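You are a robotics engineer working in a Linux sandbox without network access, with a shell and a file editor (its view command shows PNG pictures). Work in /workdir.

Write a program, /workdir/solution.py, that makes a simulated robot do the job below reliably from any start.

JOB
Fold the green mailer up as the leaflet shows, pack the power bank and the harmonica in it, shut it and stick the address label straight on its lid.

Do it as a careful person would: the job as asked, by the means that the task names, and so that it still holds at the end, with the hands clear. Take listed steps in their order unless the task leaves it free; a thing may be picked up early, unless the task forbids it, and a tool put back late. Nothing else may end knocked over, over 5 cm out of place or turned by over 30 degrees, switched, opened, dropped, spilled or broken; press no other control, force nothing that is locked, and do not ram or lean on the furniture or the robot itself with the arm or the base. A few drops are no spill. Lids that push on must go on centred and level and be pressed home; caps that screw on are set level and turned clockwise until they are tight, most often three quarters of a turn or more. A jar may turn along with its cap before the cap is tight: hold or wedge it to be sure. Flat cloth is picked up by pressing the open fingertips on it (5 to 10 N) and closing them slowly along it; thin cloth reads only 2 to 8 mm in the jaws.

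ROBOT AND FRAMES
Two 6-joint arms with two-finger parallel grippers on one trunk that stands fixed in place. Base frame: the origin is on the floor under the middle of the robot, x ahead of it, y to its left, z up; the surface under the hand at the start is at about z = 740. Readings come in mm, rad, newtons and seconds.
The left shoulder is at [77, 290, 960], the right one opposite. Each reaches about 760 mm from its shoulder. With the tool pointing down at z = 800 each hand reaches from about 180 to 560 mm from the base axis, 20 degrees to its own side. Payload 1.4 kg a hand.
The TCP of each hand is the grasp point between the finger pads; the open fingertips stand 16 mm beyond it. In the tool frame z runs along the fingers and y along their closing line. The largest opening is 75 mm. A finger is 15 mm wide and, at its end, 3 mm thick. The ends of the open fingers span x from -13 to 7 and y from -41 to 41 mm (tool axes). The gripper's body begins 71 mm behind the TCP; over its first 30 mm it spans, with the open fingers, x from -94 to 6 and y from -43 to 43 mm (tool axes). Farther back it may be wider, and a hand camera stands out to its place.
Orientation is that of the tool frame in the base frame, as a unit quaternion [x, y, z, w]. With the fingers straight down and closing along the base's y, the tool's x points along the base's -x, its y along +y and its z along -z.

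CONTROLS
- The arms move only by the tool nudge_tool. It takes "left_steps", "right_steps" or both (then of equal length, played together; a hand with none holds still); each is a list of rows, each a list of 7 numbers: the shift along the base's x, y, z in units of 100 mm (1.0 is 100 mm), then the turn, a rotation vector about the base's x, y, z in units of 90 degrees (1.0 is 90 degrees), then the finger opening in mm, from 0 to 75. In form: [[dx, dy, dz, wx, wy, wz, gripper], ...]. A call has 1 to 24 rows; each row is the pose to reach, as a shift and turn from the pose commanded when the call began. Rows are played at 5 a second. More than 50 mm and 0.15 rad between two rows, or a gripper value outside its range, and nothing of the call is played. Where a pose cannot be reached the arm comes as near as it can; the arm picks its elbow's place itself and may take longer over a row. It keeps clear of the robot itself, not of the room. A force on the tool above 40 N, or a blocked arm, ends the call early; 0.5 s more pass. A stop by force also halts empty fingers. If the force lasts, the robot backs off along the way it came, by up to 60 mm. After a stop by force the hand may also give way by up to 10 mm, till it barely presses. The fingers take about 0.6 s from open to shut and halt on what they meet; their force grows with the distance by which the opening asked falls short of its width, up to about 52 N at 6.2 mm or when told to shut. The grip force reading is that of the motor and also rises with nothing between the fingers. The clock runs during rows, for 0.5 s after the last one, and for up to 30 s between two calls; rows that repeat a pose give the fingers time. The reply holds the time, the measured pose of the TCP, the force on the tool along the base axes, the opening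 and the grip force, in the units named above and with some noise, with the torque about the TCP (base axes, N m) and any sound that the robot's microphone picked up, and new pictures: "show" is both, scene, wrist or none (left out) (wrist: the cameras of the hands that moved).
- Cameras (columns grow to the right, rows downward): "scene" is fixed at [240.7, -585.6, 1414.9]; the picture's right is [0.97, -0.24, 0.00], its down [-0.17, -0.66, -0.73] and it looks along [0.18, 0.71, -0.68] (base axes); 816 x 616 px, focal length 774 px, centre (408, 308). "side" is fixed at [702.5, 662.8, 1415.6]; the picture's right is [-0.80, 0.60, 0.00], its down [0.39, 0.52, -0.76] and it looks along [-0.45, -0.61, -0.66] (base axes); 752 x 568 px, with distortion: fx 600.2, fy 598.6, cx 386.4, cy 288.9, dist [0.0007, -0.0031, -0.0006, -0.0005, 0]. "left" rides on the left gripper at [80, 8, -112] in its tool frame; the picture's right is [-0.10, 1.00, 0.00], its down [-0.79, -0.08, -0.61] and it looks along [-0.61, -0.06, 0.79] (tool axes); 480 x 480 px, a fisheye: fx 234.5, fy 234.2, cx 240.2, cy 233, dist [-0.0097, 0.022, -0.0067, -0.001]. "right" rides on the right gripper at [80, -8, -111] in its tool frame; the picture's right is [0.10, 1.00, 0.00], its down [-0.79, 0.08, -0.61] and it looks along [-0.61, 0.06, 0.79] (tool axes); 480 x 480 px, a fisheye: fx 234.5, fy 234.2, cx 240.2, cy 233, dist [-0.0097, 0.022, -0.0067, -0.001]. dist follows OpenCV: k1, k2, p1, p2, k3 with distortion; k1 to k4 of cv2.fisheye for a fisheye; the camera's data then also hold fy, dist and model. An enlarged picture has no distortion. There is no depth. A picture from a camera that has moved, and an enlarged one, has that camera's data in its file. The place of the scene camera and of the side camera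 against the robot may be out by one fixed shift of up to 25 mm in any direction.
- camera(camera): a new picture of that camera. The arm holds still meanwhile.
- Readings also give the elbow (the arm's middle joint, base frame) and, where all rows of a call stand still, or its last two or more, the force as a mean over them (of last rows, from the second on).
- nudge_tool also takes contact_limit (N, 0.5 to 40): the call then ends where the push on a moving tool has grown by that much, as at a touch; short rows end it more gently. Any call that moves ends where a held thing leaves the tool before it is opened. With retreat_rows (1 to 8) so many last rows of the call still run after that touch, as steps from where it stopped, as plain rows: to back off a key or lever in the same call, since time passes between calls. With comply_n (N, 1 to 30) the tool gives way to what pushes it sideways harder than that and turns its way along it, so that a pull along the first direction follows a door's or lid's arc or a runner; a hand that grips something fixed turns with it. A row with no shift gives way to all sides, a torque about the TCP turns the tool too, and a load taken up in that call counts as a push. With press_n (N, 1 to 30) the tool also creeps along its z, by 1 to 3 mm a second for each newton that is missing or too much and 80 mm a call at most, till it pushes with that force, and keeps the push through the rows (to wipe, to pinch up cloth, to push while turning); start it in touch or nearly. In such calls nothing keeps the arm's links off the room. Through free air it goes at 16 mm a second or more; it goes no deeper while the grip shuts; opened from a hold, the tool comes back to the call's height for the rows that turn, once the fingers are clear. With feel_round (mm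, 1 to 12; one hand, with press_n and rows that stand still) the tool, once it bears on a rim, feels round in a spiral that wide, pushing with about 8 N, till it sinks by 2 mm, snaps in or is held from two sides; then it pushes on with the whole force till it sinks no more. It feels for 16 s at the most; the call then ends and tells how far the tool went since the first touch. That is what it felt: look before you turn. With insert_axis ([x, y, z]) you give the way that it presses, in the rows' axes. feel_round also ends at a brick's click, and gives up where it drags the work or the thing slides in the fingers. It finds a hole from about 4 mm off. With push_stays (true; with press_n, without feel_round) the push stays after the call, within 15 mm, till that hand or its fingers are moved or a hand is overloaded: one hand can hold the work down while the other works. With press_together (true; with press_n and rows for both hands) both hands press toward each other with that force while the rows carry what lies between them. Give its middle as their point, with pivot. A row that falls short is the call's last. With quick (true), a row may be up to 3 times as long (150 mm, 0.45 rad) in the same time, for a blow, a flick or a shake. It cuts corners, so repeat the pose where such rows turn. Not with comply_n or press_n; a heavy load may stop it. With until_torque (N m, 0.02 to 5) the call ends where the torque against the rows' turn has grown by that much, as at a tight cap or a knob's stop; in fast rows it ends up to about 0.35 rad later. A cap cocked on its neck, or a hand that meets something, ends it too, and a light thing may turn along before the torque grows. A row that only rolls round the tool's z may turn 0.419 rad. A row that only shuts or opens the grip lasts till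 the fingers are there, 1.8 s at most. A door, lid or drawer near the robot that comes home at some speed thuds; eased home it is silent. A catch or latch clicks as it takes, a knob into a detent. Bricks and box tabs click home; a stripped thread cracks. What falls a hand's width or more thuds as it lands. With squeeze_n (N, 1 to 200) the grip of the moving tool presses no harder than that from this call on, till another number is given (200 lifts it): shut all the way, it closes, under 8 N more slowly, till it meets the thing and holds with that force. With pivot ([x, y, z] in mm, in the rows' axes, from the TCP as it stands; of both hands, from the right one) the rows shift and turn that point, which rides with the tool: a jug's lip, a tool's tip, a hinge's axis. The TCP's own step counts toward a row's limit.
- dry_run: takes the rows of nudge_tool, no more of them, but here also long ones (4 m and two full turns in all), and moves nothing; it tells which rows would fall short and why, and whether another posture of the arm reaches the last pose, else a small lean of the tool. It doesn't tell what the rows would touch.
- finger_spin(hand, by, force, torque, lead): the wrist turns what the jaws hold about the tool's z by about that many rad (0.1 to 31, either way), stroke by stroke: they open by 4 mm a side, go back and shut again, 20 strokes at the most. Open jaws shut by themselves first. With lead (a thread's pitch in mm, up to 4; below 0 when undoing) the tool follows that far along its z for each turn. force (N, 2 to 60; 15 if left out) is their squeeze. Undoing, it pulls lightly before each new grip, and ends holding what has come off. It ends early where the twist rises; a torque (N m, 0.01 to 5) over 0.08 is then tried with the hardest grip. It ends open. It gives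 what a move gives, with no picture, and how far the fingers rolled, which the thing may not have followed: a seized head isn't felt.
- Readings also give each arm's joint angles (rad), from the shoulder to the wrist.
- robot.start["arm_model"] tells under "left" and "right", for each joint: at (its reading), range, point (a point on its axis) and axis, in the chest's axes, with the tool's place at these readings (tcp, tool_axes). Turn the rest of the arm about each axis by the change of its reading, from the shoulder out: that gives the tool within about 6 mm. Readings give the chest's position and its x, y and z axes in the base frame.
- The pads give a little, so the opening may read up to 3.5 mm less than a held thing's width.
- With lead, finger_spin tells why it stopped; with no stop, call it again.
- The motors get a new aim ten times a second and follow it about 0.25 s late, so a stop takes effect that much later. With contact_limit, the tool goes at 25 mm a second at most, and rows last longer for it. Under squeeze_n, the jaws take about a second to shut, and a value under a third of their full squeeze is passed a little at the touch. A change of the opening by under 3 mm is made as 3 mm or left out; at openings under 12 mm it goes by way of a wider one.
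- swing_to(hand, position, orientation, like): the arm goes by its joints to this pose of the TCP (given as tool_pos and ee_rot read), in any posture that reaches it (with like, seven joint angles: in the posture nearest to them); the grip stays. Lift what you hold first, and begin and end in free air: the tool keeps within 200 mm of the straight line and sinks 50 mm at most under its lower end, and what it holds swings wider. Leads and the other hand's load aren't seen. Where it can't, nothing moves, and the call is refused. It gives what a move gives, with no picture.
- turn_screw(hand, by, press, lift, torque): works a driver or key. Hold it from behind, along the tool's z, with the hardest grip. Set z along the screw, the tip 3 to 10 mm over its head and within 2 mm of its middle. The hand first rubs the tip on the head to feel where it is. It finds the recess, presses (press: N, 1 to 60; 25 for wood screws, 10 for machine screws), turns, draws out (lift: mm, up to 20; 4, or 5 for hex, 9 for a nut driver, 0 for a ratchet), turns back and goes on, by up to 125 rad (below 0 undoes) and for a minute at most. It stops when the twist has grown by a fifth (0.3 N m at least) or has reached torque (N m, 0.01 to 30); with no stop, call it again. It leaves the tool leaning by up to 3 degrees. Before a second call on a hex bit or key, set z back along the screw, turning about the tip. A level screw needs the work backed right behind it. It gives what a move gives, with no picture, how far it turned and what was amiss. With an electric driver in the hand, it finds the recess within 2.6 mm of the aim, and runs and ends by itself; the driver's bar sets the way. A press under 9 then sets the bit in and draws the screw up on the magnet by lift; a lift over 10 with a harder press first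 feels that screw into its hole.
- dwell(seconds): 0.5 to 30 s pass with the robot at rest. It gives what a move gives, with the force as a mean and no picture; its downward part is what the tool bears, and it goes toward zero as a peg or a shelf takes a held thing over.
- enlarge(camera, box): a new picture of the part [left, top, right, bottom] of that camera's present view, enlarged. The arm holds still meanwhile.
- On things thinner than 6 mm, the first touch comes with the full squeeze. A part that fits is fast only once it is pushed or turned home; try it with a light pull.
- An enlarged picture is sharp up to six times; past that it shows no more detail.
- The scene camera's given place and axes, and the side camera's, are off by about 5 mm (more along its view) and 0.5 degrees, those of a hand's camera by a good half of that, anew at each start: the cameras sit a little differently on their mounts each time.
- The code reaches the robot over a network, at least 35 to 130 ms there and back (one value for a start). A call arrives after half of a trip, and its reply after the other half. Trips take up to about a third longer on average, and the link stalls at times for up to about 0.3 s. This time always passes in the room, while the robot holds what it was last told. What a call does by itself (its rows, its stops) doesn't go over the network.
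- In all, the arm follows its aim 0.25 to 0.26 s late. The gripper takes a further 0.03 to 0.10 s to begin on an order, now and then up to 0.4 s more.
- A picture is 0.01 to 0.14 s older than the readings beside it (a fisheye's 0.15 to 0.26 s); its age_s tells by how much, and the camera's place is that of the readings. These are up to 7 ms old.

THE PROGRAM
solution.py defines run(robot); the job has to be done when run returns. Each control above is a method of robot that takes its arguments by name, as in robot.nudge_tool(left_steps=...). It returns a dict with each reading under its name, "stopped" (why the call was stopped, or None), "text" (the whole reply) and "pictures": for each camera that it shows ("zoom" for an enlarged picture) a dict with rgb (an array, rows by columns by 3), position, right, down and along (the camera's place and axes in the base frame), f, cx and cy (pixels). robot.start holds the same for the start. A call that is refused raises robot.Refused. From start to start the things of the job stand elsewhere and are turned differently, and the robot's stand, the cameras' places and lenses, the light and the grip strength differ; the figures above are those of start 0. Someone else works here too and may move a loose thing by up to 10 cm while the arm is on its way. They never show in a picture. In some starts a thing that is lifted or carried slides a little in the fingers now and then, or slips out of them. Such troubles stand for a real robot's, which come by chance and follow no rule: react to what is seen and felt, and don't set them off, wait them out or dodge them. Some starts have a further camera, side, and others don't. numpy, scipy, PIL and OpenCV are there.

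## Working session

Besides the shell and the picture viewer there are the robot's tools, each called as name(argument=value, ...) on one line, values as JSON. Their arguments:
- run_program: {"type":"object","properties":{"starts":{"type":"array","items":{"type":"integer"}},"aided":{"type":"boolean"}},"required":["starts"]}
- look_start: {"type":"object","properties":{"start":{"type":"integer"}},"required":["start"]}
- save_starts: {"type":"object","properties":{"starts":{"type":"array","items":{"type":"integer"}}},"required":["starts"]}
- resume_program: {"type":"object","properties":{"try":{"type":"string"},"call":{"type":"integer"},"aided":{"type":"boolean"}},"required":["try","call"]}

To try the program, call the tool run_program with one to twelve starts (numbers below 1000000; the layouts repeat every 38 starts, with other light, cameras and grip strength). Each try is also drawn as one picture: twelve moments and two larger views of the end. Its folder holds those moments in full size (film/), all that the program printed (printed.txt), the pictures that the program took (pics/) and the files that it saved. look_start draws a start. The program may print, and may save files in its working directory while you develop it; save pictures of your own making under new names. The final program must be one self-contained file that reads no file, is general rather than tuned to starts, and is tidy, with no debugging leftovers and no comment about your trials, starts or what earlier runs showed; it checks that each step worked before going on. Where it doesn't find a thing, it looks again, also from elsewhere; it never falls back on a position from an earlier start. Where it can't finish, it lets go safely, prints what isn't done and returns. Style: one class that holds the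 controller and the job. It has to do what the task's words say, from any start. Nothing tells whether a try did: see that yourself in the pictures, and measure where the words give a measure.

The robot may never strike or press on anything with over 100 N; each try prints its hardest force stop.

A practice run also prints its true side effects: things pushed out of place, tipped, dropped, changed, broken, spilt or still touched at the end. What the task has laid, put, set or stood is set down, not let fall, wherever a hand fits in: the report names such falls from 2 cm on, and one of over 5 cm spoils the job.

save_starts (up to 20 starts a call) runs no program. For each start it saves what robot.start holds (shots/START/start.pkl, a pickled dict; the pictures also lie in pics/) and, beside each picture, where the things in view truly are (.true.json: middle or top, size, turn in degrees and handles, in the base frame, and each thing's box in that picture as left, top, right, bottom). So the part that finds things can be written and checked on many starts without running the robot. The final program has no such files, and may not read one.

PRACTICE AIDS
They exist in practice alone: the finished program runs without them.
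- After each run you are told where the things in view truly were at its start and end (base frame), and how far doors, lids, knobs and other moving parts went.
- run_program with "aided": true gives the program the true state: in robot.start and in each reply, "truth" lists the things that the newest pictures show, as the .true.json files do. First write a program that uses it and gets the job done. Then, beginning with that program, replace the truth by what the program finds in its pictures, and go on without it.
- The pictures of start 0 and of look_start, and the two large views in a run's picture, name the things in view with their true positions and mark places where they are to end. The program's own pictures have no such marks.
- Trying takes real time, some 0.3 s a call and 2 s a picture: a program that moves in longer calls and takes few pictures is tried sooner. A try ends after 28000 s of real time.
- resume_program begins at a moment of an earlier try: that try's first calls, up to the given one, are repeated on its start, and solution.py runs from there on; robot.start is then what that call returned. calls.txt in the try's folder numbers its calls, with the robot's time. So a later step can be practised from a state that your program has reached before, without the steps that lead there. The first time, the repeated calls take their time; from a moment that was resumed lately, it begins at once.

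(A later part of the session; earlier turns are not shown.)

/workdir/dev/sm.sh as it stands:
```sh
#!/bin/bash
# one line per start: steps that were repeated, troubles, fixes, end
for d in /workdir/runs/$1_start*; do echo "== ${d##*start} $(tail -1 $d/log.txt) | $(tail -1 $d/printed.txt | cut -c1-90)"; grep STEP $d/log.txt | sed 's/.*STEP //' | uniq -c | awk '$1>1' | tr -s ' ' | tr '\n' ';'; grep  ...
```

```bash
cd /workdir; bash dev/sm.sh 067 | grep -v "^$" | grep -v "^==.*labelled" | cut -c1-250; sed -n '/STEP crease the lid/,$p' runs/067_start142/log.txt | grep -v "^   " | cut -c1-150 | head -36
```

```text
 3 latch the left side; 3 pack the harmonica;#578 t1032 TROUBLE a hand met something;#600 t1066 TROUBLE a hand met something;
 2 shut the lid;
== 132 END 138 284.5 | Stopped: the label is not in sight. Not done: placing the flat mailer, folding its front a
#36 t80 TROUBLE the label is not in sight;#82 t174 TROUBLE the label is not in sight;#128 t268 TROUBLE the label is not in sight;
 2 latch the left side;
== 142 END 746 1323.6 | Stopped: could not shut the lid. Not done: shutting the lid, labelling.
 3 shut the lid;#22 t47 draw in power bank 90;
 3 latch the left side;
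#603 t1078 STEP crease the lid
#610 see [409.9  -1.2 -89.4] moved [-0.7 -2.5 -0.1] {lid:-3,tuck:62,Rwing:90,Lwing:91} 0.96 [114, 138] ERR [8.9 1.8 0.1] TRUE{'right top': 94}
#616 lid drawn 1.06 -0.5 err [ 1.9 -3.0 -3.2] {tuck:81,lid:64,Rwing:92,Lwing:93} box(2, -9, 0, 0)
#618 lid free err [ 0.8 -1.7  2.2] {Rwing:92,Lwing:93,tuck:67} box(-1, -5, -1, 0)
#622 see [415.4   2.5 -89.8] moved [ 5.4  3.7 -0.4] {lid:32,tuck:63,Rwing:95,Lwing:92} 0.96 [131, 129] ERR [10.4  2.5 -0.3] TRUE{'left top': 93, 'righ
#622 t1111 STEP shut the lid
#627 lid drawn 1.32 -2.0 err [ 1.7  0.8 -1.8] {tuck:72,lid:51,Rwing:92,Lwing:93} box(2, -10, 0, 0)
#633 lid held err [ 1.2  4.1 -4.2] {tuck:74,lid:52,Lwing:93,Rwing:92} box(2, -10, 0, 0)
#638 tuck in 3.23 1.79 err [ 0.4 -2.4 -2.1] {tuck:121,lid:55,Rwing:92,Lwing:93} box(2, -10, 0, 0)
#639 both 59 err [ 4.5 -0.2 -2.0] {tuck:117,lid:56,Rwing:92,Lwing:93} box(2, -10, 0, 0)
#640 both 67 err [ 5.2  2.5 -2.3] {tuck:116,lid:62,Rwing:92,Lwing:93} box(2, -10, 0, 0)
#642 tuck left err [-1.1 -8.6 -1.3] {tuck:115,lid:25,Rwing:92,Lwing:93} box(2, -15, 1, 0)
#645 lid down 0.84 -0.34 err [  9.5 -14.0  -0.3] {lid:47,tuck:110,Rwing:92,Lwing:93} box(2, -15, 1, 2)
#647 lid down err [ 3.3 -4.5 -5.7] {tuck:104,lid:40,Rwing:92} box(2, -3, 5, 0)
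#649 lid free err [ 2.5 -0.1 -2.0] {Lwing:92,Rwing:92,lid:22} box(3, -1, 6, 0)
#659 see [423.9   1.4 -84.4] moved [ 8.6 -1.1  5.3] {lid:28,tuck:64,Rwing:91,Lwing:91} 0.98 [103, 145, 133, 153] ERR [9.9 2.4 0.0] TRUE{'right top': 9
#659 t1178 STEP shut the lid
#666 lid drawn 0.72 -0.07 err [ 3.4 -0.0 -0.1] {tuck:75,lid:48,Rwing:92,Lwing:92} box(1, -10, 0, 0)
#672 lid held err [ 3.5  7.7 -7.6] {tuck:77,lid:47,Lwing:92,Rwing:92} box(1, -10, 0, 0)
#678 tuck in 3.73 0.48 err [ 0.3 -0.4  0.2] {tuck:123,lid:49,Rwing:92,Lwing:92} box(1, -10, 0, 0)
#679 both 59 err [ 3.3  2.3 -0.1] {tuck:120,lid:50,Rwing:92,Lwing:92} box(1, -10, 0, 0)
#680 both 67 err [ 3.2 10.5  6.0] {lid:32,tuck:101,Rwing:92,Lwing:92} box(1, -13, 0, 0)
#682 tuck left err [-5.0 -7.5  1.4] {tuck:119,lid:24,Rwing:92,Lwing:92} box(2, -15, 0, 0)
#684 lid down 0.85 -0.74 err [  6.7 -16.8  -0.7] {lid:41,tuck:111,Rwing:92,Lwing:92} box(2, -15, 0, 0)
#686 lid down err [ 1.1 -8.0 -3.1] {tuck:96,lid:36,Rwing:92} box(1, -3, 6, 0)
#688 lid free err [ 2.0  0.1 -0.4] {Lwing:92,Rwing:92,lid:20} box(1, -2, 6, 0)
#698 see [431.8   1.3 -78.0] moved [ 7.8 -0.1  6.4] {lid:27,tuck:64,Rwing:89,Lwing:90} 0.98 [104, 157, 139, 138] ERR [ 9.8  1.3 -0.0] TRUE{'left top':
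#698 t1243 STEP shut the lid
#705 lid drawn 0.54 0.51 err [1.4 4.0 2.6] {tuck:73,lid:49,Rwing:92,Lwing:92} box(0, -10, 0, 0)
#711 lid held err [ 5.9  6.8 -6.0] {tuck:75,lid:49,Lwing:92,Rwing:92} box(0, -10, 0, 0)
#716 tuck in 3.0 0.82 err [ 1.4 -1.3 -1.7] {tuck:123,lid:53,Rwing:92,Lwing:92} box(0, -10, 0, 0)
#717 both 59 err [ 4.6  0.9 -4.1] {tuck:119,lid:53,Rwing:92,Lwing:92} box(0, -10, 0, 0)
#718 both 67 err [ 3.4  4.7 -1.4] {tuck:112,lid:47,Rwing:92,Lwing:92} box(0, -11, 0, 0)
#720 tuck left err [-4.9 -6.6  0.3] {tuck:117,lid:23,Rwing:92,Lwing:92} box(0, -16, 1, 0)
#722 lid down 0.7 1.96 err [  5.7 -14.7   2.0] {lid:42,tuck:112,Rwing:92,Lwing:92} box(0, -16, 1, 0)
#724 lid down err [ 2.5 -3.6 -4.1] {tuck:96,lid:36,Rwing:92} box(1, -1, 7, 0)
```

```bash
cd /workdir; ls; wc -l dev/core.py dev/job.py dev/devrun.py; cat solution.py; cat dev/sm.sh
```

```text
dev
pics
runs
shots
solution.py
start0
view
   906 dev/core.py
  1239 dev/job.py
    80 dev/devrun.py
  2225 total
import sys
sys.path.insert(0,'/workdir/dev')
import devrun
def run(robot):devrun.go(robot,'see')
#!/bin/bash
# one line per start: steps that were repeated, troubles, fixes, end
for d in /workdir/runs/$1_start*; do echo "== ${d##*start} $(tail -1 $d/log.txt) | $(tail -1 $d/printed.txt | cut -c1-90)"; grep STEP $d/log.txt | sed 's/.*STEP //' | uniq -c | awk '$1>1' | tr -s ' ' | tr '\n' ';'; grep -E "TROUBLE|FIXED|draw in|Error" $d/log.txt | cut -c1-70 | tr '\n' ';'; echo; done
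```

```bash
cd /workdir; cat dev/job.py
```

```text
from core import *
import contextlib

WIDTH = {"power bank": 46, "harmonica": 28}
# Where each thing is laid in the mailer (x, y, heading), and how far the hand leans for it.
PACKING = {"power bank": (-45, 3, -90, 27), "harmonica": (36, 0, -135, 32)}
# Where a fingertip pins the mailer down, as for the right hand: the point and the hand's attitude.
PINS = {"middle": ((15, 2), (-15, 16, -12)), "base": ((45, 32), (-25, 28, -10)), "flap": ((195, 0), (-90, 20, -10))}
# Where a hand waits and looks at the mailer, and where it takes a second look.
READY, NEARER = ((235, -40, 140), -80, 15, -15), ((145, -70, 185), -80, 10, -15)
# The point about which the flat blank turns in the least room.
PIVOT = np.array([0.0, 46.0])
# The room that each stage needs when the right hand does it: left, right, near, far and lowest height, in the mailer's frame.
ROOM = {
    "back": [(-226, 226, -60, 60, 0), (-156, 156, -118, 210, 0), (-90, 90, 210, 286, 0), (156, 275, 95, 225, 0),
             (150, 290, 225, 270, 20), (230, 320, -10, 270, 42), (320, 355, 110, 180, 72)],
    "walls": [(-226, 226, -60, 60, 0), (-160, 160, -118, 170, 0), (-226, 226, 60, 130, 14), (-285, 285, -110, 185, 32),
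              (150, 265, 185, 250, 80), (-142, 142, 170, 240, 100)],
    "side": [(-226, 226, -60, 60, 0), (226, 272, -40, 10, 0), (272, 355, -40, 68, 22), (275, 345, -140, -105, 70),
             (-142, 142, 60, 200, 120)],
    "lid": [(-105, 105, -60, 60, 0), (-280, 280, -75, 70, 62), (-142, 142, 60, 200, 120)],
}


def rest_after(most):
    """The angle to which a crease springs back from the furthest that it has been folded."""
    return max(0.0, 0.6 * (most - 13))


def wrapped(angle):
    return (angle + 180) % 360 - 180


def between(angle, table):
    """Interpolates the rows (angle, values...) of a table."""
    table = np.array(table, float)
    return np.array([np.interp(angle, table[:, 0], column) for column in table[:, 1:].T])


class Job(MailerJob):

    def prepare(self):
        self.most = dict.fromkeys(NAMES, 0.0)
        self.load, self.rise = dict.fromkeys(HANDS, 0.0), 0.0
        self.views, self.places, self.holder, self.carried = [], {}, (None, None), {}
        self.boxed, self.home, self.seen, self.latched = False, None, self.state.copy(), dict.fromkeys(HANDS, 0)

    # ---- touching the mailer

    def at(self, hand, point, heading, lean_x=0.0, lean_y=0.0):
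        """A fingertip pose given in the mailer's frame as for the right hand, and mirrored for the left."""
        side = SIDE[hand]
        return self.box() @ hold_at(np.multiply(point, [side, 1, 1]), heading if side > 0 else -180 - heading,
                                    side * lean_x, lean_y)

    def toward(self, hand, vector):
        return self.box()[:3, :3] @ np.multiply(vector, [SIDE[hand], 1, 1])

    def local(self, hand, point=None):
        point = self.tip(hand)[:3, 3] if point is None else point
        return apply(inverse(self.box()), point) * [SIDE[hand], 1, 1]

    def folded(self, angles):
        state = self.state.copy()
        for name, angle in angles.items():
            state[FOLD_AT[name]] = angle
        return self.panel_frames(state)

    def creased(self, name, angle):
        self.most[name] = max(self.most[name], angle)
        self.state[FOLD_AT[name]] = rest_after(self.most[name])

    def ready(self, hand, vantage=READY):
        """Takes the hand up and out to its side of the mailer."""
        self.move(hand, self.at(hand, *vantage), opening=0, step=35, rest=3)

    def press(self, hand, pose, force):
        """Sets the shut fingers down at a pose and bears on it."""
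        self.move(hand, frame(UP * 8) @ pose, opening=0, step=15)
        self.settle(hand, 1.5)
        self.play({hand: self.track(hand, [pose], 3, push=-2 * UP) + [(pose, 0, -f * UP) for f in (4, force / 2, force)]}, False)
        self.load[hand] = force

    def ease(self, hand, *poses, step=12):
        """Takes the push off the hand where it is, then goes on through the poses."""
        here = self.goal[hand] = self.tip(hand)
        rows = [(here, self.grip[hand], -self.load[hand] * share * UP) for share in (0.5, 0.15, 0)]
        self.load[hand] = 0
        self.play({hand: rows + self.track(hand, poses, step)}, False)

    def hold(self, hand, point, attitude, force=18, over=75, height=CARD):
        pose = self.at(hand, (*point, height), *attitude)
        self.move(hand, frame(UP * over) @ pose, opening=0)
        self.press(hand, pose, force)

    def let_go(self, hand, over=75):
        self.ease(hand, frame(UP * 15) @ self.tip(hand), frame(UP * over) @ self.goal[hand])
        self.ready(hand)

    def lift(self, hand, edge, y, radius, attitude, angle, radial=6.0):
        """Raises a flap that lies on the table by the friction of the fingertips on its outer edge."""
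        def pose(x, z, t=0):
            return self.at(hand, (x, y, z), *between(t, attitude))

        edge += 2.5
        self.move(hand, pose(edge + 6, 50), opening=0)
        self.move(hand, pose(edge + 6, 10), step=15)
        self.settle(hand, 1.5)
        self.move(hand, pose(edge + 6, 0), step=3, push=-4 * UP, rest=0)
        self.play({hand: [(pose(edge + 4 * (1 - k), 0), 0, self.toward(hand, [-radial * k, 0, -5]))
                          for k in (0.15, 0.3, 0.5, 0.75, 1)]}, False)
        pivot = self.local(hand) - [radius, 0, 0]
        self.trace("loaded", hand, self.local(hand))
        reached, along = 0.0, 1.5
        for _ in range(25):
            rows = []
            for t in np.minimum(reached + np.array([2, 4, 7, 10]), angle + 3):
                c, s = np.cos(t * DEG), np.sin(t * DEG)
                rows.append((pose(pivot[0] + radius * c, pivot[2] + radius * s, t), 0,
                             self.toward(hand, [-radial * c - along * s, 0, along * c - radial * s])))
            self.play({hand: rows}, False, rest=0)
            arm = self.local(hand) - pivot
            before, reached = reached, np.arctan2(arm[2], arm[0]) / DEG
            self.trace("", hand, arm, reached, along)
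            if np.hypot(arm[0], arm[2]) < radius - 10 or reached > angle - 3:
                break
            along += 0.7 * np.clip((7 - (reached - before)) / 5, -1, 1)
        x, _, z = self.local(hand)
        self.ease(hand, pose(x + 14, z + 3, reached), pose(x + 30, z + 15, reached), step=7)
        return reached

    def finger_pose(self, hand, point, attitude, opening, roll=0.0):
        """The hand's pose that puts the end of its lower finger's pad at a point."""
        pose = self.at(hand, point, *attitude)
        pose[:3, :3] = turn(self.box()[:3, 0] * roll * DEG) @ pose[:3, :3]
        return pose @ frame([0, opening / 2 * np.sign(pose[2, 1]), 0])

    def finger(self, hand):
        """Where the end of the lower finger's pad is."""
        tip = self.tip(hand)
        return self.local(hand, apply(tip, [0, -self.grip[hand] / 2 * np.sign(tip[2, 1]), 0]))

    def drive(self, hand, row, values, push, most, chunk=4):
        """Follows rows (pose, opening, way, side push), pushing along the way as hard as it takes to keep up."""
        parts = np.array_split(values, max(1, len(values) // chunk))
        for part in parts:
            rows = [row(value) for value in part]
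            for _ in range(5):
                self.play({hand: [(pose, opening, way * push + side) for pose, opening, way, side in rows]}, False, rest=0)
                behind = (rows[-1][0][:3, 3] - self.tip(hand)[:3, 3]) @ rows[-1][2]
                self.trace("", hand, part[-1], behind, push)
                if push >= most or behind < 2 and part is parts[-1]:
                    break
                push, rows = np.clip(push + 0.18 * behind, 0, most), rows[-1:]
                if behind < 6 and part is not parts[-1]:
                    break
        return push, behind

    def release(self, hand, row, values, push):
        """Goes back along such rows, easing the push off."""
        shares = np.clip(np.linspace(0.8, -0.3, len(values)), 0, 1)
        self.play({hand: [(pose, opening, (way * push + side) * share)
                          for (pose, opening, way, side), share in zip(map(row, values), shares)]}, False, rest=0)

    def sweep(self, hand, name, on, path, last, push, most, clear, enter=None, leave=None, wait=0):
        """Folds a crease to an angle by pushing on the outside of a panel, and lets it spring back."""
        _, point, axis, _, _ = PANELS[name]

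        def row(angle, beside=None, back=0.0):
            frames = self.folded({name: angle})
            x, y, off, *attitude = between(angle, path)
            place = apply(frames[on], [(beside or x) * SIDE[hand], y, -off])
            way = np.cross(frames[name][:3, :3] @ axis, place - apply(frames[name], point))
            pose = self.at(hand, self.local(hand, place), *attitude) @ frame([0, 0, -back])
            pose[2, 3] = max(pose[2, 3], TABLE + 5)
            return pose, 0, unit(way), 0

        first = self.fold(name) - clear
        self.move(hand, frame(UP * 70) @ row(first, enter, 10)[0], opening=0)
        self.move(hand, row(first, enter)[0], row(first)[0], step=10, free=False, rest=0)
        push, behind = self.drive(hand, row, np.linspace(first, last, int((last - first) / 4))[1:], push, most)
        if wait:
            self.robot.dwell(seconds=wait)
        self.trace("swept", hand, push, behind)
        self.creased(name, last - 3)
        first = self.fold(name) - clear
        self.release(hand, row, np.linspace(last, first, 12), push)
        self.move(hand, row(first, leave)[0], row(first, leave, 60)[0], step=15, free=False)

    # ---- finding things

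    def above(self, hand, x, y, z, heading, lean_x=0.0, lean_y=0.0):
        """A fingertip pose given in the base frame as for the left hand, and mirrored for the right."""
        side = -SIDE[hand]
        return hold_at((x, side * y, z), side * heading, lean_x, side * lean_y)

    def park(self, hand):
        self.move(hand, self.above(hand, 290, 340, 950, 180), step=40, rest=3)

    def upright(self, hand, point):
        """The pose in which a hand most easily points down at a place."""
        out = np.subtract(point[:2], self.model[hand]["point"][0, :2])
        lean = -unit(out) * np.interp(np.linalg.norm(out), [340, 620], [0, 30]) + [np.interp(point[0], [235, 330], [24, 0]), 0]
        return hold_at(point, 180 + 0.5 * np.arctan2(out[1], out[0]) / DEG, *lean)

    def loosen(self, shift, angle, folds=()):
        """Lets the estimate allow for the mailer's having moved, and for its folds' having changed."""
        self.spread[BOX_AT, BOX_AT] += np.diag([shift, shift, angle]) ** 2
        for name, change in dict(folds).items():
            self.spread[FOLD_AT[name], FOLD_AT[name]] += change ** 2

    def find_blank(self, view):
        """Seeks the flat blank anywhere in a picture and fits the estimate to it."""
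        share, place = self.match_blank(view)
        if share < 0.45:
            return False
        place[2] = self.state[58] + wrapped(place[2] - self.state[58])
        if not self.views or np.linalg.norm((place - self.state[BOX_AT]) * [1, 1, 4]) > (45 if len(self.views) > 4 else 110):
            self.state[BOX_AT] = place
            self.loosen(30, 8)
        guess = self.state.copy()
        guess[BOX_AT] = place
        found = self.absorb(view, (14, 10, 7, 5, 3, 2.5, 2.5), guess) > 40
        if found:
            self.views.append(view)
        return found

    def survey(self):
        """Looks over the table with both hands."""
        for hand in HANDS:
            self.swing(hand, self.above(hand, 290, 340, 950, 180))
        views = []
        for hand in HANDS:
            for pose in ((340, 90, 930, 175, 0, 0), (380, 50, 890, 95, -25, 12), (390, 330, 900, 255, -25, -8), (300, 450, 910, 190, -5, -14)):
                self.move(hand, self.above(hand, *pose), opening=75, step=35, rest=2)
                views.append(self.look(hand))
                self.find_blank(views[-1])
            self.park(hand)
        if len({view["hand"] for view in self.views}) < 2:
            raise Unfinished("the flat mailer is not in sight")
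        self.chart(views)

    def calibrate(self):
        """Looks at the flat blank from close by and in many postures, to learn the arms' errors."""
        for hand in HANDS:
            for point, *attitude in (((-40, 10, 130), -80, 0, 0), ((40, 70, 60), -20, 10, -20), ((-20, 10, 55), -110, 25, -10),
                                     ((70, -30, 60), 0, 0, 5), ((20, 120, 60), -60, 10, -30), ((120, 70, 90), -90, 50, 0), READY):
                with contextlib.suppress(Unfinished):
                    self.move(hand, self.at(hand, point, *attitude), opening=0, step=35, rest=3)
                    view = self.look(hand)
                    if self.absorb(view, (10, 6, 3, 2.5)) < 25:
                        self.find_blank(view)

    def chart(self, views):
        """Finds the table's top, the leaflet, the label on its feeder and the things to pack."""
        self.table_colour = {hand: self.learn_table([view for view in self.views if view["hand"] == hand]) for hand in HANDS}
        table, white = (self.evidence(views, kind, TABLE) for kind in ("table", "white"))
        blank = distance_from(drawn([laid(outline, self.state[BOX_AT]) for outline in BLANK]))
        top = drawn([best_rectangle(np.where(blank < 8, 0, table), laid(PIVOT, self.state[BOX_AT]))])
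        self.table = distance_from(1 - top) - distance_from(top)
        layers = [(table, [rectangle(-215, 215, -24, -4)], []), ((white - table) / 2, [rectangle(-210, 210, 4, 36)], []),
                  (table, [rectangle(x, x + 24, -12, 8) for x in (-249, 225)], [])]
        score, leaflet = best_place(layers, range(-180, 1, 2), (self.table > 40) & (blank > 10))
        self.trace("leaflet", None, score, leaflet)
        self.behind = np.zeros_like(top)
        if score > 0.3:
            self.behind = drawn([laid(rectangle(-222, 222, 0, 400), leaflet)])
            leaning = placed(leaflet) @ frame(axes=turn(np.array([62 * DEG, 0, 0]))) @ frame([0, 140, -40])
            self.obstacles["leaflet"] = (leaning, np.array([224, 180, 44.0]))
        for name in ("label", *ITEMS):
            if not self.spot(name, views):
                self.search(name)

    def footprint(self, name, margin=0.0):
        outline = rectangle(-60 - margin, 60 + margin, -20 - margin, 100 + margin) if name == "label" else self.outline(name, margin + 3)
        return laid(outline, self.places[name])

    def spot(self, name, views):
        """Seeks a thing in some pictures, and tells whether it is found."""
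        taken = self.behind | drawn([self.footprint(other, 10) for other in self.places if other != name])
        score, place = self.match_thing(name, views, (self.table > 10) & (taken == 0))
        self.trace(name, None, score, place)
        if score > 0.4:
            self.places[name] = place
            if name == "label":
                self.obstacles["feeder"] = (placed(place) @ frame([0, 29, 30]), np.array([68, 78, 53.0]))
< truncated lines 287-951 >
... self.drive(hand, lambda angle: tuck_row(50, angle, 38), np.linspace(rest + 8, 116, 12), push, 7)
        self.trace("tuck in", hand, push, behind)
        for lids in ((53, 56, 59), (62, 64, 66, 67)):
            rows = [tuck_row(lid, 116 - 0.4 * (lid - 50), 38) for lid in lids]
            self.play({hand: [(pose, 0, way * push - 1.5 * UP) for pose, _, way, _ in rows],
                       other: [bearing(lid, 7 + 0.3 * (lid - 50)) for lid in lids]}, False, rest=0)
            self.trace("both", hand, lids[-1])
        self.play({other: [bearing(70, force) for force in (13, 15)]}, False)
        self.load[other] = 15
        here = self.goal[hand] = self.tip(hand)
        self.move(hand, frame(self.toward(hand, [0, -20, 4])) @ here, frame(self.toward(hand, [0, -20, 65])) @ here,
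                  pressing(66, 15)[0], step=10, free=False, rest=0)
        self.trace("tuck left", hand)
        self.load[hand], behind = self.drive(hand, pressing, np.arange(68, 93, 3), 3, 16)
        self.trace("lid down", hand, self.load[hand], behind)
        self.state[FOLD_AT["lid"]] = self.state[FOLD_AT["tuck"]] = 90
        self.let_go(other, 50)
        self.trace("lid down", hand)
        self.let_go(hand, 50)
        self.trace("lid free", hand)

    def label_pinch(self, label, slope, flip, y=-27.0, z=0.0):
        """The pose of fingers that come down on a label's near end at a slope, one above it and one below."""
        level = np.array([[1, 0, 0], [0, 0, 1], [0, -1, 0.0]]) @ turn(np.pi * flip * UP)
        return label @ frame([0, y, z], turn([-slope * DEG, 0, 0]) @ level)

    def label_grip(self, hand):
        """The easiest way to take the label: the fingers' slope, and which of them is on top."""
        label, feeder = placed(self.places["label"], THINGS["label"][3]), self.obstacles.pop("feeder")

        def ease(slope, flip):
            pinch = self.label_pinch(label, slope, flip)
            poses = pinch @ frame([0, 0, -40]), pinch, frame(label[:3, :3] @ [0, 29, 62]) @ pinch
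            return min(12, *(self.ease_of(hand, pose, 38) for pose in poses)) - abs(slope - 50) / 3 - 7 * flip

        best = max(((slope, flip) for slope in (38, 44, 50, 56, 62, 70) for flip in (0, 1)), key=lambda grip: ease(*grip))
        self.obstacles["feeder"] = feeder
        return best

    def turn_for_label(self, hand, flip):
        """Slides the shut mailer, if need be, to where the hand can lay the label on it."""
        def ease(place):
            lid = placed(place, TABLE + 58.6) @ frame([20, 0, 0])
            return min(self.ease_of(hand, self.label_pinch(lid, 50, flip, y, z), 12) for y, z in ((0, 90), (-24, 16)))

        room = distance_from(self.behind | drawn([self.footprint("label")]))
        for _ in range(3):
            here = self.state[BOX_AT].copy()
            if ease(here) > 3:
                return
            places = sorted((here + [x, y, yaw] for x in (0, 30) for y in (-80, -40, 0, 40) for yaw in range(-20, 41, 5)),
                            key=lambda place: np.linalg.norm((place - here) * [1, 1, 3]))
            goal = next((place for place in places if on_map(room, laid(rectangle(-105, 105, -60, 60), place)).min() > 90
                         and ease(place) > 11), None)
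            if goal is None:
                return
            self.slide(np.linspace(here, goal, 16), {key: np.array([SIDE[key] * 80.0, 5]) for key in HANDS}, 58.6, 11)
            for key in HANDS:
                self.move(key, frame(UP * 40) @ self.goal[key])
            self.see()

    def take_label(self, hand, slope, flip):
        """Pinches the label's free end and peels the label off its feeder."""
        def label():
            return placed(self.places["label"], THINGS["label"][3])

        over = self.upright(hand, apply(label(), [0, 15, 95]))
        self.move(hand, frame(UP * 20) @ over, over, opening=60, rest=2)
        if self.sight(hand, "label") is None:
            self.search("label")
        self.move(hand, frame(UP * 25) @ self.label_pinch(label(), slope, flip, z=1) @ frame([0, 0, -60]), opening=38, rest=2)
        self.sight(hand, "label")
        feeder = self.obstacles.pop("feeder")
        try:
            pinch = self.label_pinch(label(), slope, flip, z=1)
            self.move(hand, pinch @ frame([0, 0, -30]), step=12)
            self.settle(hand)
            self.move(hand, pinch @ frame([0, 0, 1]), step=8)
            self.settle(hand)
            self.trace("at label", hand)
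            self.play({hand: [(pinch @ frame([0, 0, z]), opening, None)
                              for z, opening in ((1, 30), (1, 24), (0, 16), (-2, 8), (-3, 0), (-3, 0), (-3, 0))]}, False)
            self.trace("label pinched", hand, self.reply[f"{hand}_opening"])
            self.move(hand, frame(label()[:3, :3] @ [0, 29, 62]) @ pinch @ frame([0, 0, -3]), step=4, free=False)
            self.move(hand, frame(UP * 35) @ self.goal[hand], free=False)
            self.trace("label peeled", hand, self.reply[f"{hand}_opening"])
        finally:
            self.obstacles["feeder"] = feeder

    def stick_label(self, hand):
        slope, flip = self.label_grip(hand)
        self.trace("label grip", None, slope, flip)
        self.turn_for_label(hand, flip)
        self.take_label(hand, slope, flip)
        self.lay_label(hand, 50, flip)
        self.move(hand, self.at(hand, (30, -20, 150), -80, 10, -10), opening=75, rest=3)
        spots = laid(np.dstack(np.meshgrid(np.arange(2, 39, 4), np.arange(-32, 33, 4))), self.state[BOX_AT])
        cover = on_map(self.evidence([self.look(hand)], "white", TABLE + 58.6), spots).mean()
        self.trace("label cover", None, cover)
        self.labelled = cover > -0.3

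    def lay_label(self, hand, slope, flip):
        """Sets the label's far end on the lid, lays it down toward the fingers and lets the other hand press it on."""
        other, place = OTHER[hand], self.box() @ frame([20, 0, 58.6])

        def pose(middle, far, over=0.0):
            angles = np.array([slope, middle, far]) * DEG
            return self.label_pinch(place, slope, flip, 42 - np.cos(angles) @ [16, 28, 28], over + np.sin(angles) @ [16, 28, 28])

        self.move(hand, pose(slope + 4, slope + 5, 40), pose(slope + 4, slope + 5, 8), step=15, free=False)
        self.settle(hand)
        self.move(hand, pose(slope + 4, slope + 5), pose(0.7 * slope, 0.5 * slope), pose(0.4 * slope, 0), pose(8, 0), step=3, free=False)
        self.trace("label down", hand)
        self.hold(other, (-20, 26), (0, 32, 10), 7, over=40, height=58.6)
        self.trace("label held", other)
        self.move(hand, self.goal[hand], opening=12, rest=2, free=False)
        self.trace("label open", hand)
        self.move(hand, frame(self.toward(hand, [0, -35, 6])) @ self.goal[hand], self.goal[hand] @ frame([0, 0, -80]), step=4, free=False)
        self.trace("label left", hand)
        self.move(hand, frame(self.toward(hand, [170, 0, 30])) @ self.goal[hand])
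        self.ease(other, frame(UP * 15) @ self.tip(other))
        for x, y in ((0, 0), (0, -28), (-18, -30), (18, -30), (18, 0), (18, 30), (-18, 30), (-18, 0)):
            self.press(other, self.at(other, (-20 + x, y, 58.6), 0, 32, 0), 7)
            self.trace("pressed", other)
            self.ease(other, frame(UP * 12) @ self.tip(other))
        self.let_go(other, 50)

    # ---- the job

    def see(self):
        """Looks at the mailer with each free hand, and again from elsewhere if it is not as expected."""
        hands, expected, views = [hand for hand in HANDS if hand != self.holder[0]], self.state.copy(), []
        vantage = self.ready
        for _ in range(3):
            for hand in hands:
                vantage(hand)
            views, self.state = views[-len(hands):] + [self.look(hand) for hand in hands], expected.copy()
            self.share = self.fit_mailer(views, self.seen, len(hands) < 2)
            if self.share < 0.5:
                vantage, self.state = self.ready if vantage == self.park else self.park, expected.copy()
            elif vantage == self.ready and len(views) == len(hands) and abs(self.state - expected).max() > 18:
                vantage = functools.partial(self.ready, vantage=NEARER)
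            else:
                self.seen = self.state.copy()
                for hand in hands if vantage != self.ready else ():
                    self.ready(hand)
                return
        raise Unfinished("the mailer is lost from sight")

    def steady(self, hand=None, how=None):
        """Has a hand pin the mailer down or hold its front wall, or neither."""
        before = self.holder
        if (hand, how) == before and not (how == "front" and self.reply[f"{hand}_opening"] < 1):
            return
        self.holder = None, None
        if before[1] == "front":
            self.drop(before[0])
        elif before[0]:
            self.let_go(before[0], 85)
        if before[0]:
            self.see()
        if how == "front":
            self.take_front(hand)
        elif hand:
            self.hold(hand, *PINS[how], 24 if how == "flap" else 20, over=80)
        self.holder = hand, how
        if hand:
            self.see()

    def bring_home(self, hand):
        """Carries the mailer by its front wall to where the present stage is done, if it is too far from there."""
        if self.home is not None and np.linalg.norm((self.home - self.state[BOX_AT]) * [1, 1, 4]) > 32:
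            self.steady(hand, "front")
            self.carry(self.home, 8)
            self.set_down(hand)
            self.follow(hand)
            self.trace("brought home", hand)
            self.see()

    def put_back(self, hand):
        """Returns the thing in the hand, if any, to where it was taken."""
        if hand in self.carried:
            name, pose = self.carried.pop(hand)
            rise = self.goal[hand][2, 3] - pose[2, 3] + 40 * self.boxed
            self.move(hand, frame(UP * 40 * self.boxed) @ self.goal[hand], frame(UP * rise) @ pose, step=15, free=False)
            self.lay(hand, name, pose)

    def back_off(self):
        """Lets go and takes both hands away."""
        self.holder = None, None
        for hand in HANDS:
            for action in (self.put_back, self.drop, lambda hand: self.move(hand, frame(UP * 40) @ self.goal[hand]), self.park):
                with contextlib.suppress(Unfinished):
                    action(hand)

    def attempt(self, what, done, action, *arguments, holder=(None, None)):
        """Does a step, and does it again if a look shows that it didn't work."""
        for _ in range(3):
            if done():
                break
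            self.trace("STEP", None, what)
            try:
                self.bring_home(holder[0] or "left")
                self.steady(*holder)
                action(*arguments)
            except Unfinished as trouble:
                self.trace("TROUBLE", None, str(trouble))
                self.back_off()
            self.see()
        if not done():
            raise Unfinished(f"could not {what}")

    def beyond(self, name, angle):
        return lambda: self.fold(name) > angle

    def fold_walls(self):
        hand = self.first
        self.see()
        self.attempt("lift the back wall", self.beyond("back", 8), self.start_back, hand, holder=(OTHER[hand], "middle"))
        self.attempt("raise the back wall", self.beyond("back", 30), self.sweep_back, hand, 97, holder=(OTHER[hand], "middle"))
        self.attempt("raise the front wall", self.beyond("front", 35), self.start_front, "right", self.sites["walls"])
        self.home = self.sites["walls"]
        self.attempt("crease the front wall", self.beyond("front", 76), self.crease_front, "right", holder=("left", "base"))
        self.attempt("crease the back wall", self.beyond("back", 70), self.sweep_back, "right", 162, 5, holder=("left", "flap"))
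        for hand in HANDS[::-1]:
            self.fold_ears(hand)

    def fold_ears(self, hand):
        for wall in ("back", "front"):
            self.attempt(f"turn the {hand} {wall} ear in", self.beyond(f"{hand} {wall} ear", 70), self.crease_ear, hand, wall,
                         holder=(OTHER[hand], "front"))

    def fold_sides(self):
        for hand in HANDS:
            holder = OTHER[hand], "front"
            self.steady(*holder)
            self.fold_ears(hand)
            self.attempt(f"flatten the {hand} wing", lambda: self.fold(f"{hand} wing") < 6, self.straighten_wing, hand, holder=holder)
            self.attempt(f"raise the {hand} side", self.beyond(f"{hand} outer", 14), self.start_side, hand, holder=holder)
            self.attempt("set the back wall upright", self.beyond("back", 80), self.raise_back, hand, holder=holder)
            self.attempt(f"latch the {hand} side", lambda: self.rolled(hand) and self.latched[hand] > 1, self.roll_side, hand, holder=holder)
        self.home = self.sites["lid"]
        self.bring_home("left")
        self.steady()
        self.boxed = True

    def pack_things(self):
        for name in ITEMS:
            self.attempt(f"pack the {name}", lambda: self.packed(name), self.pack, name)

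    def close_lid(self):
        for hand in HANDS:
            self.attempt(f"fold the {hand} wing", self.beyond(f"{hand} wing", 76), self.fold_wing, hand, holder=(OTHER[hand], "front"))
        self.attempt("fold the tuck flap", self.beyond("tuck", 48), self.fold_tuck, "right", holder=("left", "front"))
        self.bring_home("left")
        self.home = None
        self.attempt("crease the lid", self.beyond("lid", 20), self.crease_lid, "right")
        self.attempt("shut the lid", self.beyond("lid", 85), self.shut, "right")

    def label_lid(self):
        self.labelled = False
        self.attempt("stick the label on", lambda: self.labelled, self.stick_label, "right")

    def find_room(self):
        for tries_left in (2, 1, 0):
            try:
                self.survey()
                self.plan()
                self.bring()
                self.calibrate()
                return self.bring()
            except Unfinished as trouble:
                self.trace("TROUBLE", None, str(trouble))
                if not tries_left:
                    raise
                self.back_off()

    def run(self):
        stages = [("placing the flat mailer", self.find_room), ("folding its front and back", self.fold_walls),
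                  ("folding its sides", self.fold_sides), ("packing", self.pack_things), ("shutting the lid", self.close_lid),
                  ("labelling", self.label_lid)]
        for k, (_, stage) in enumerate(stages):
            try:
                stage()
            except Unfinished as trouble:
                self.back_off()
                print(f"Stopped: {trouble}. Not done: {', '.join(name for name, _ in stages[k:])}.")
                return
        print("The mailer is folded, packed, shut and labelled.")
```

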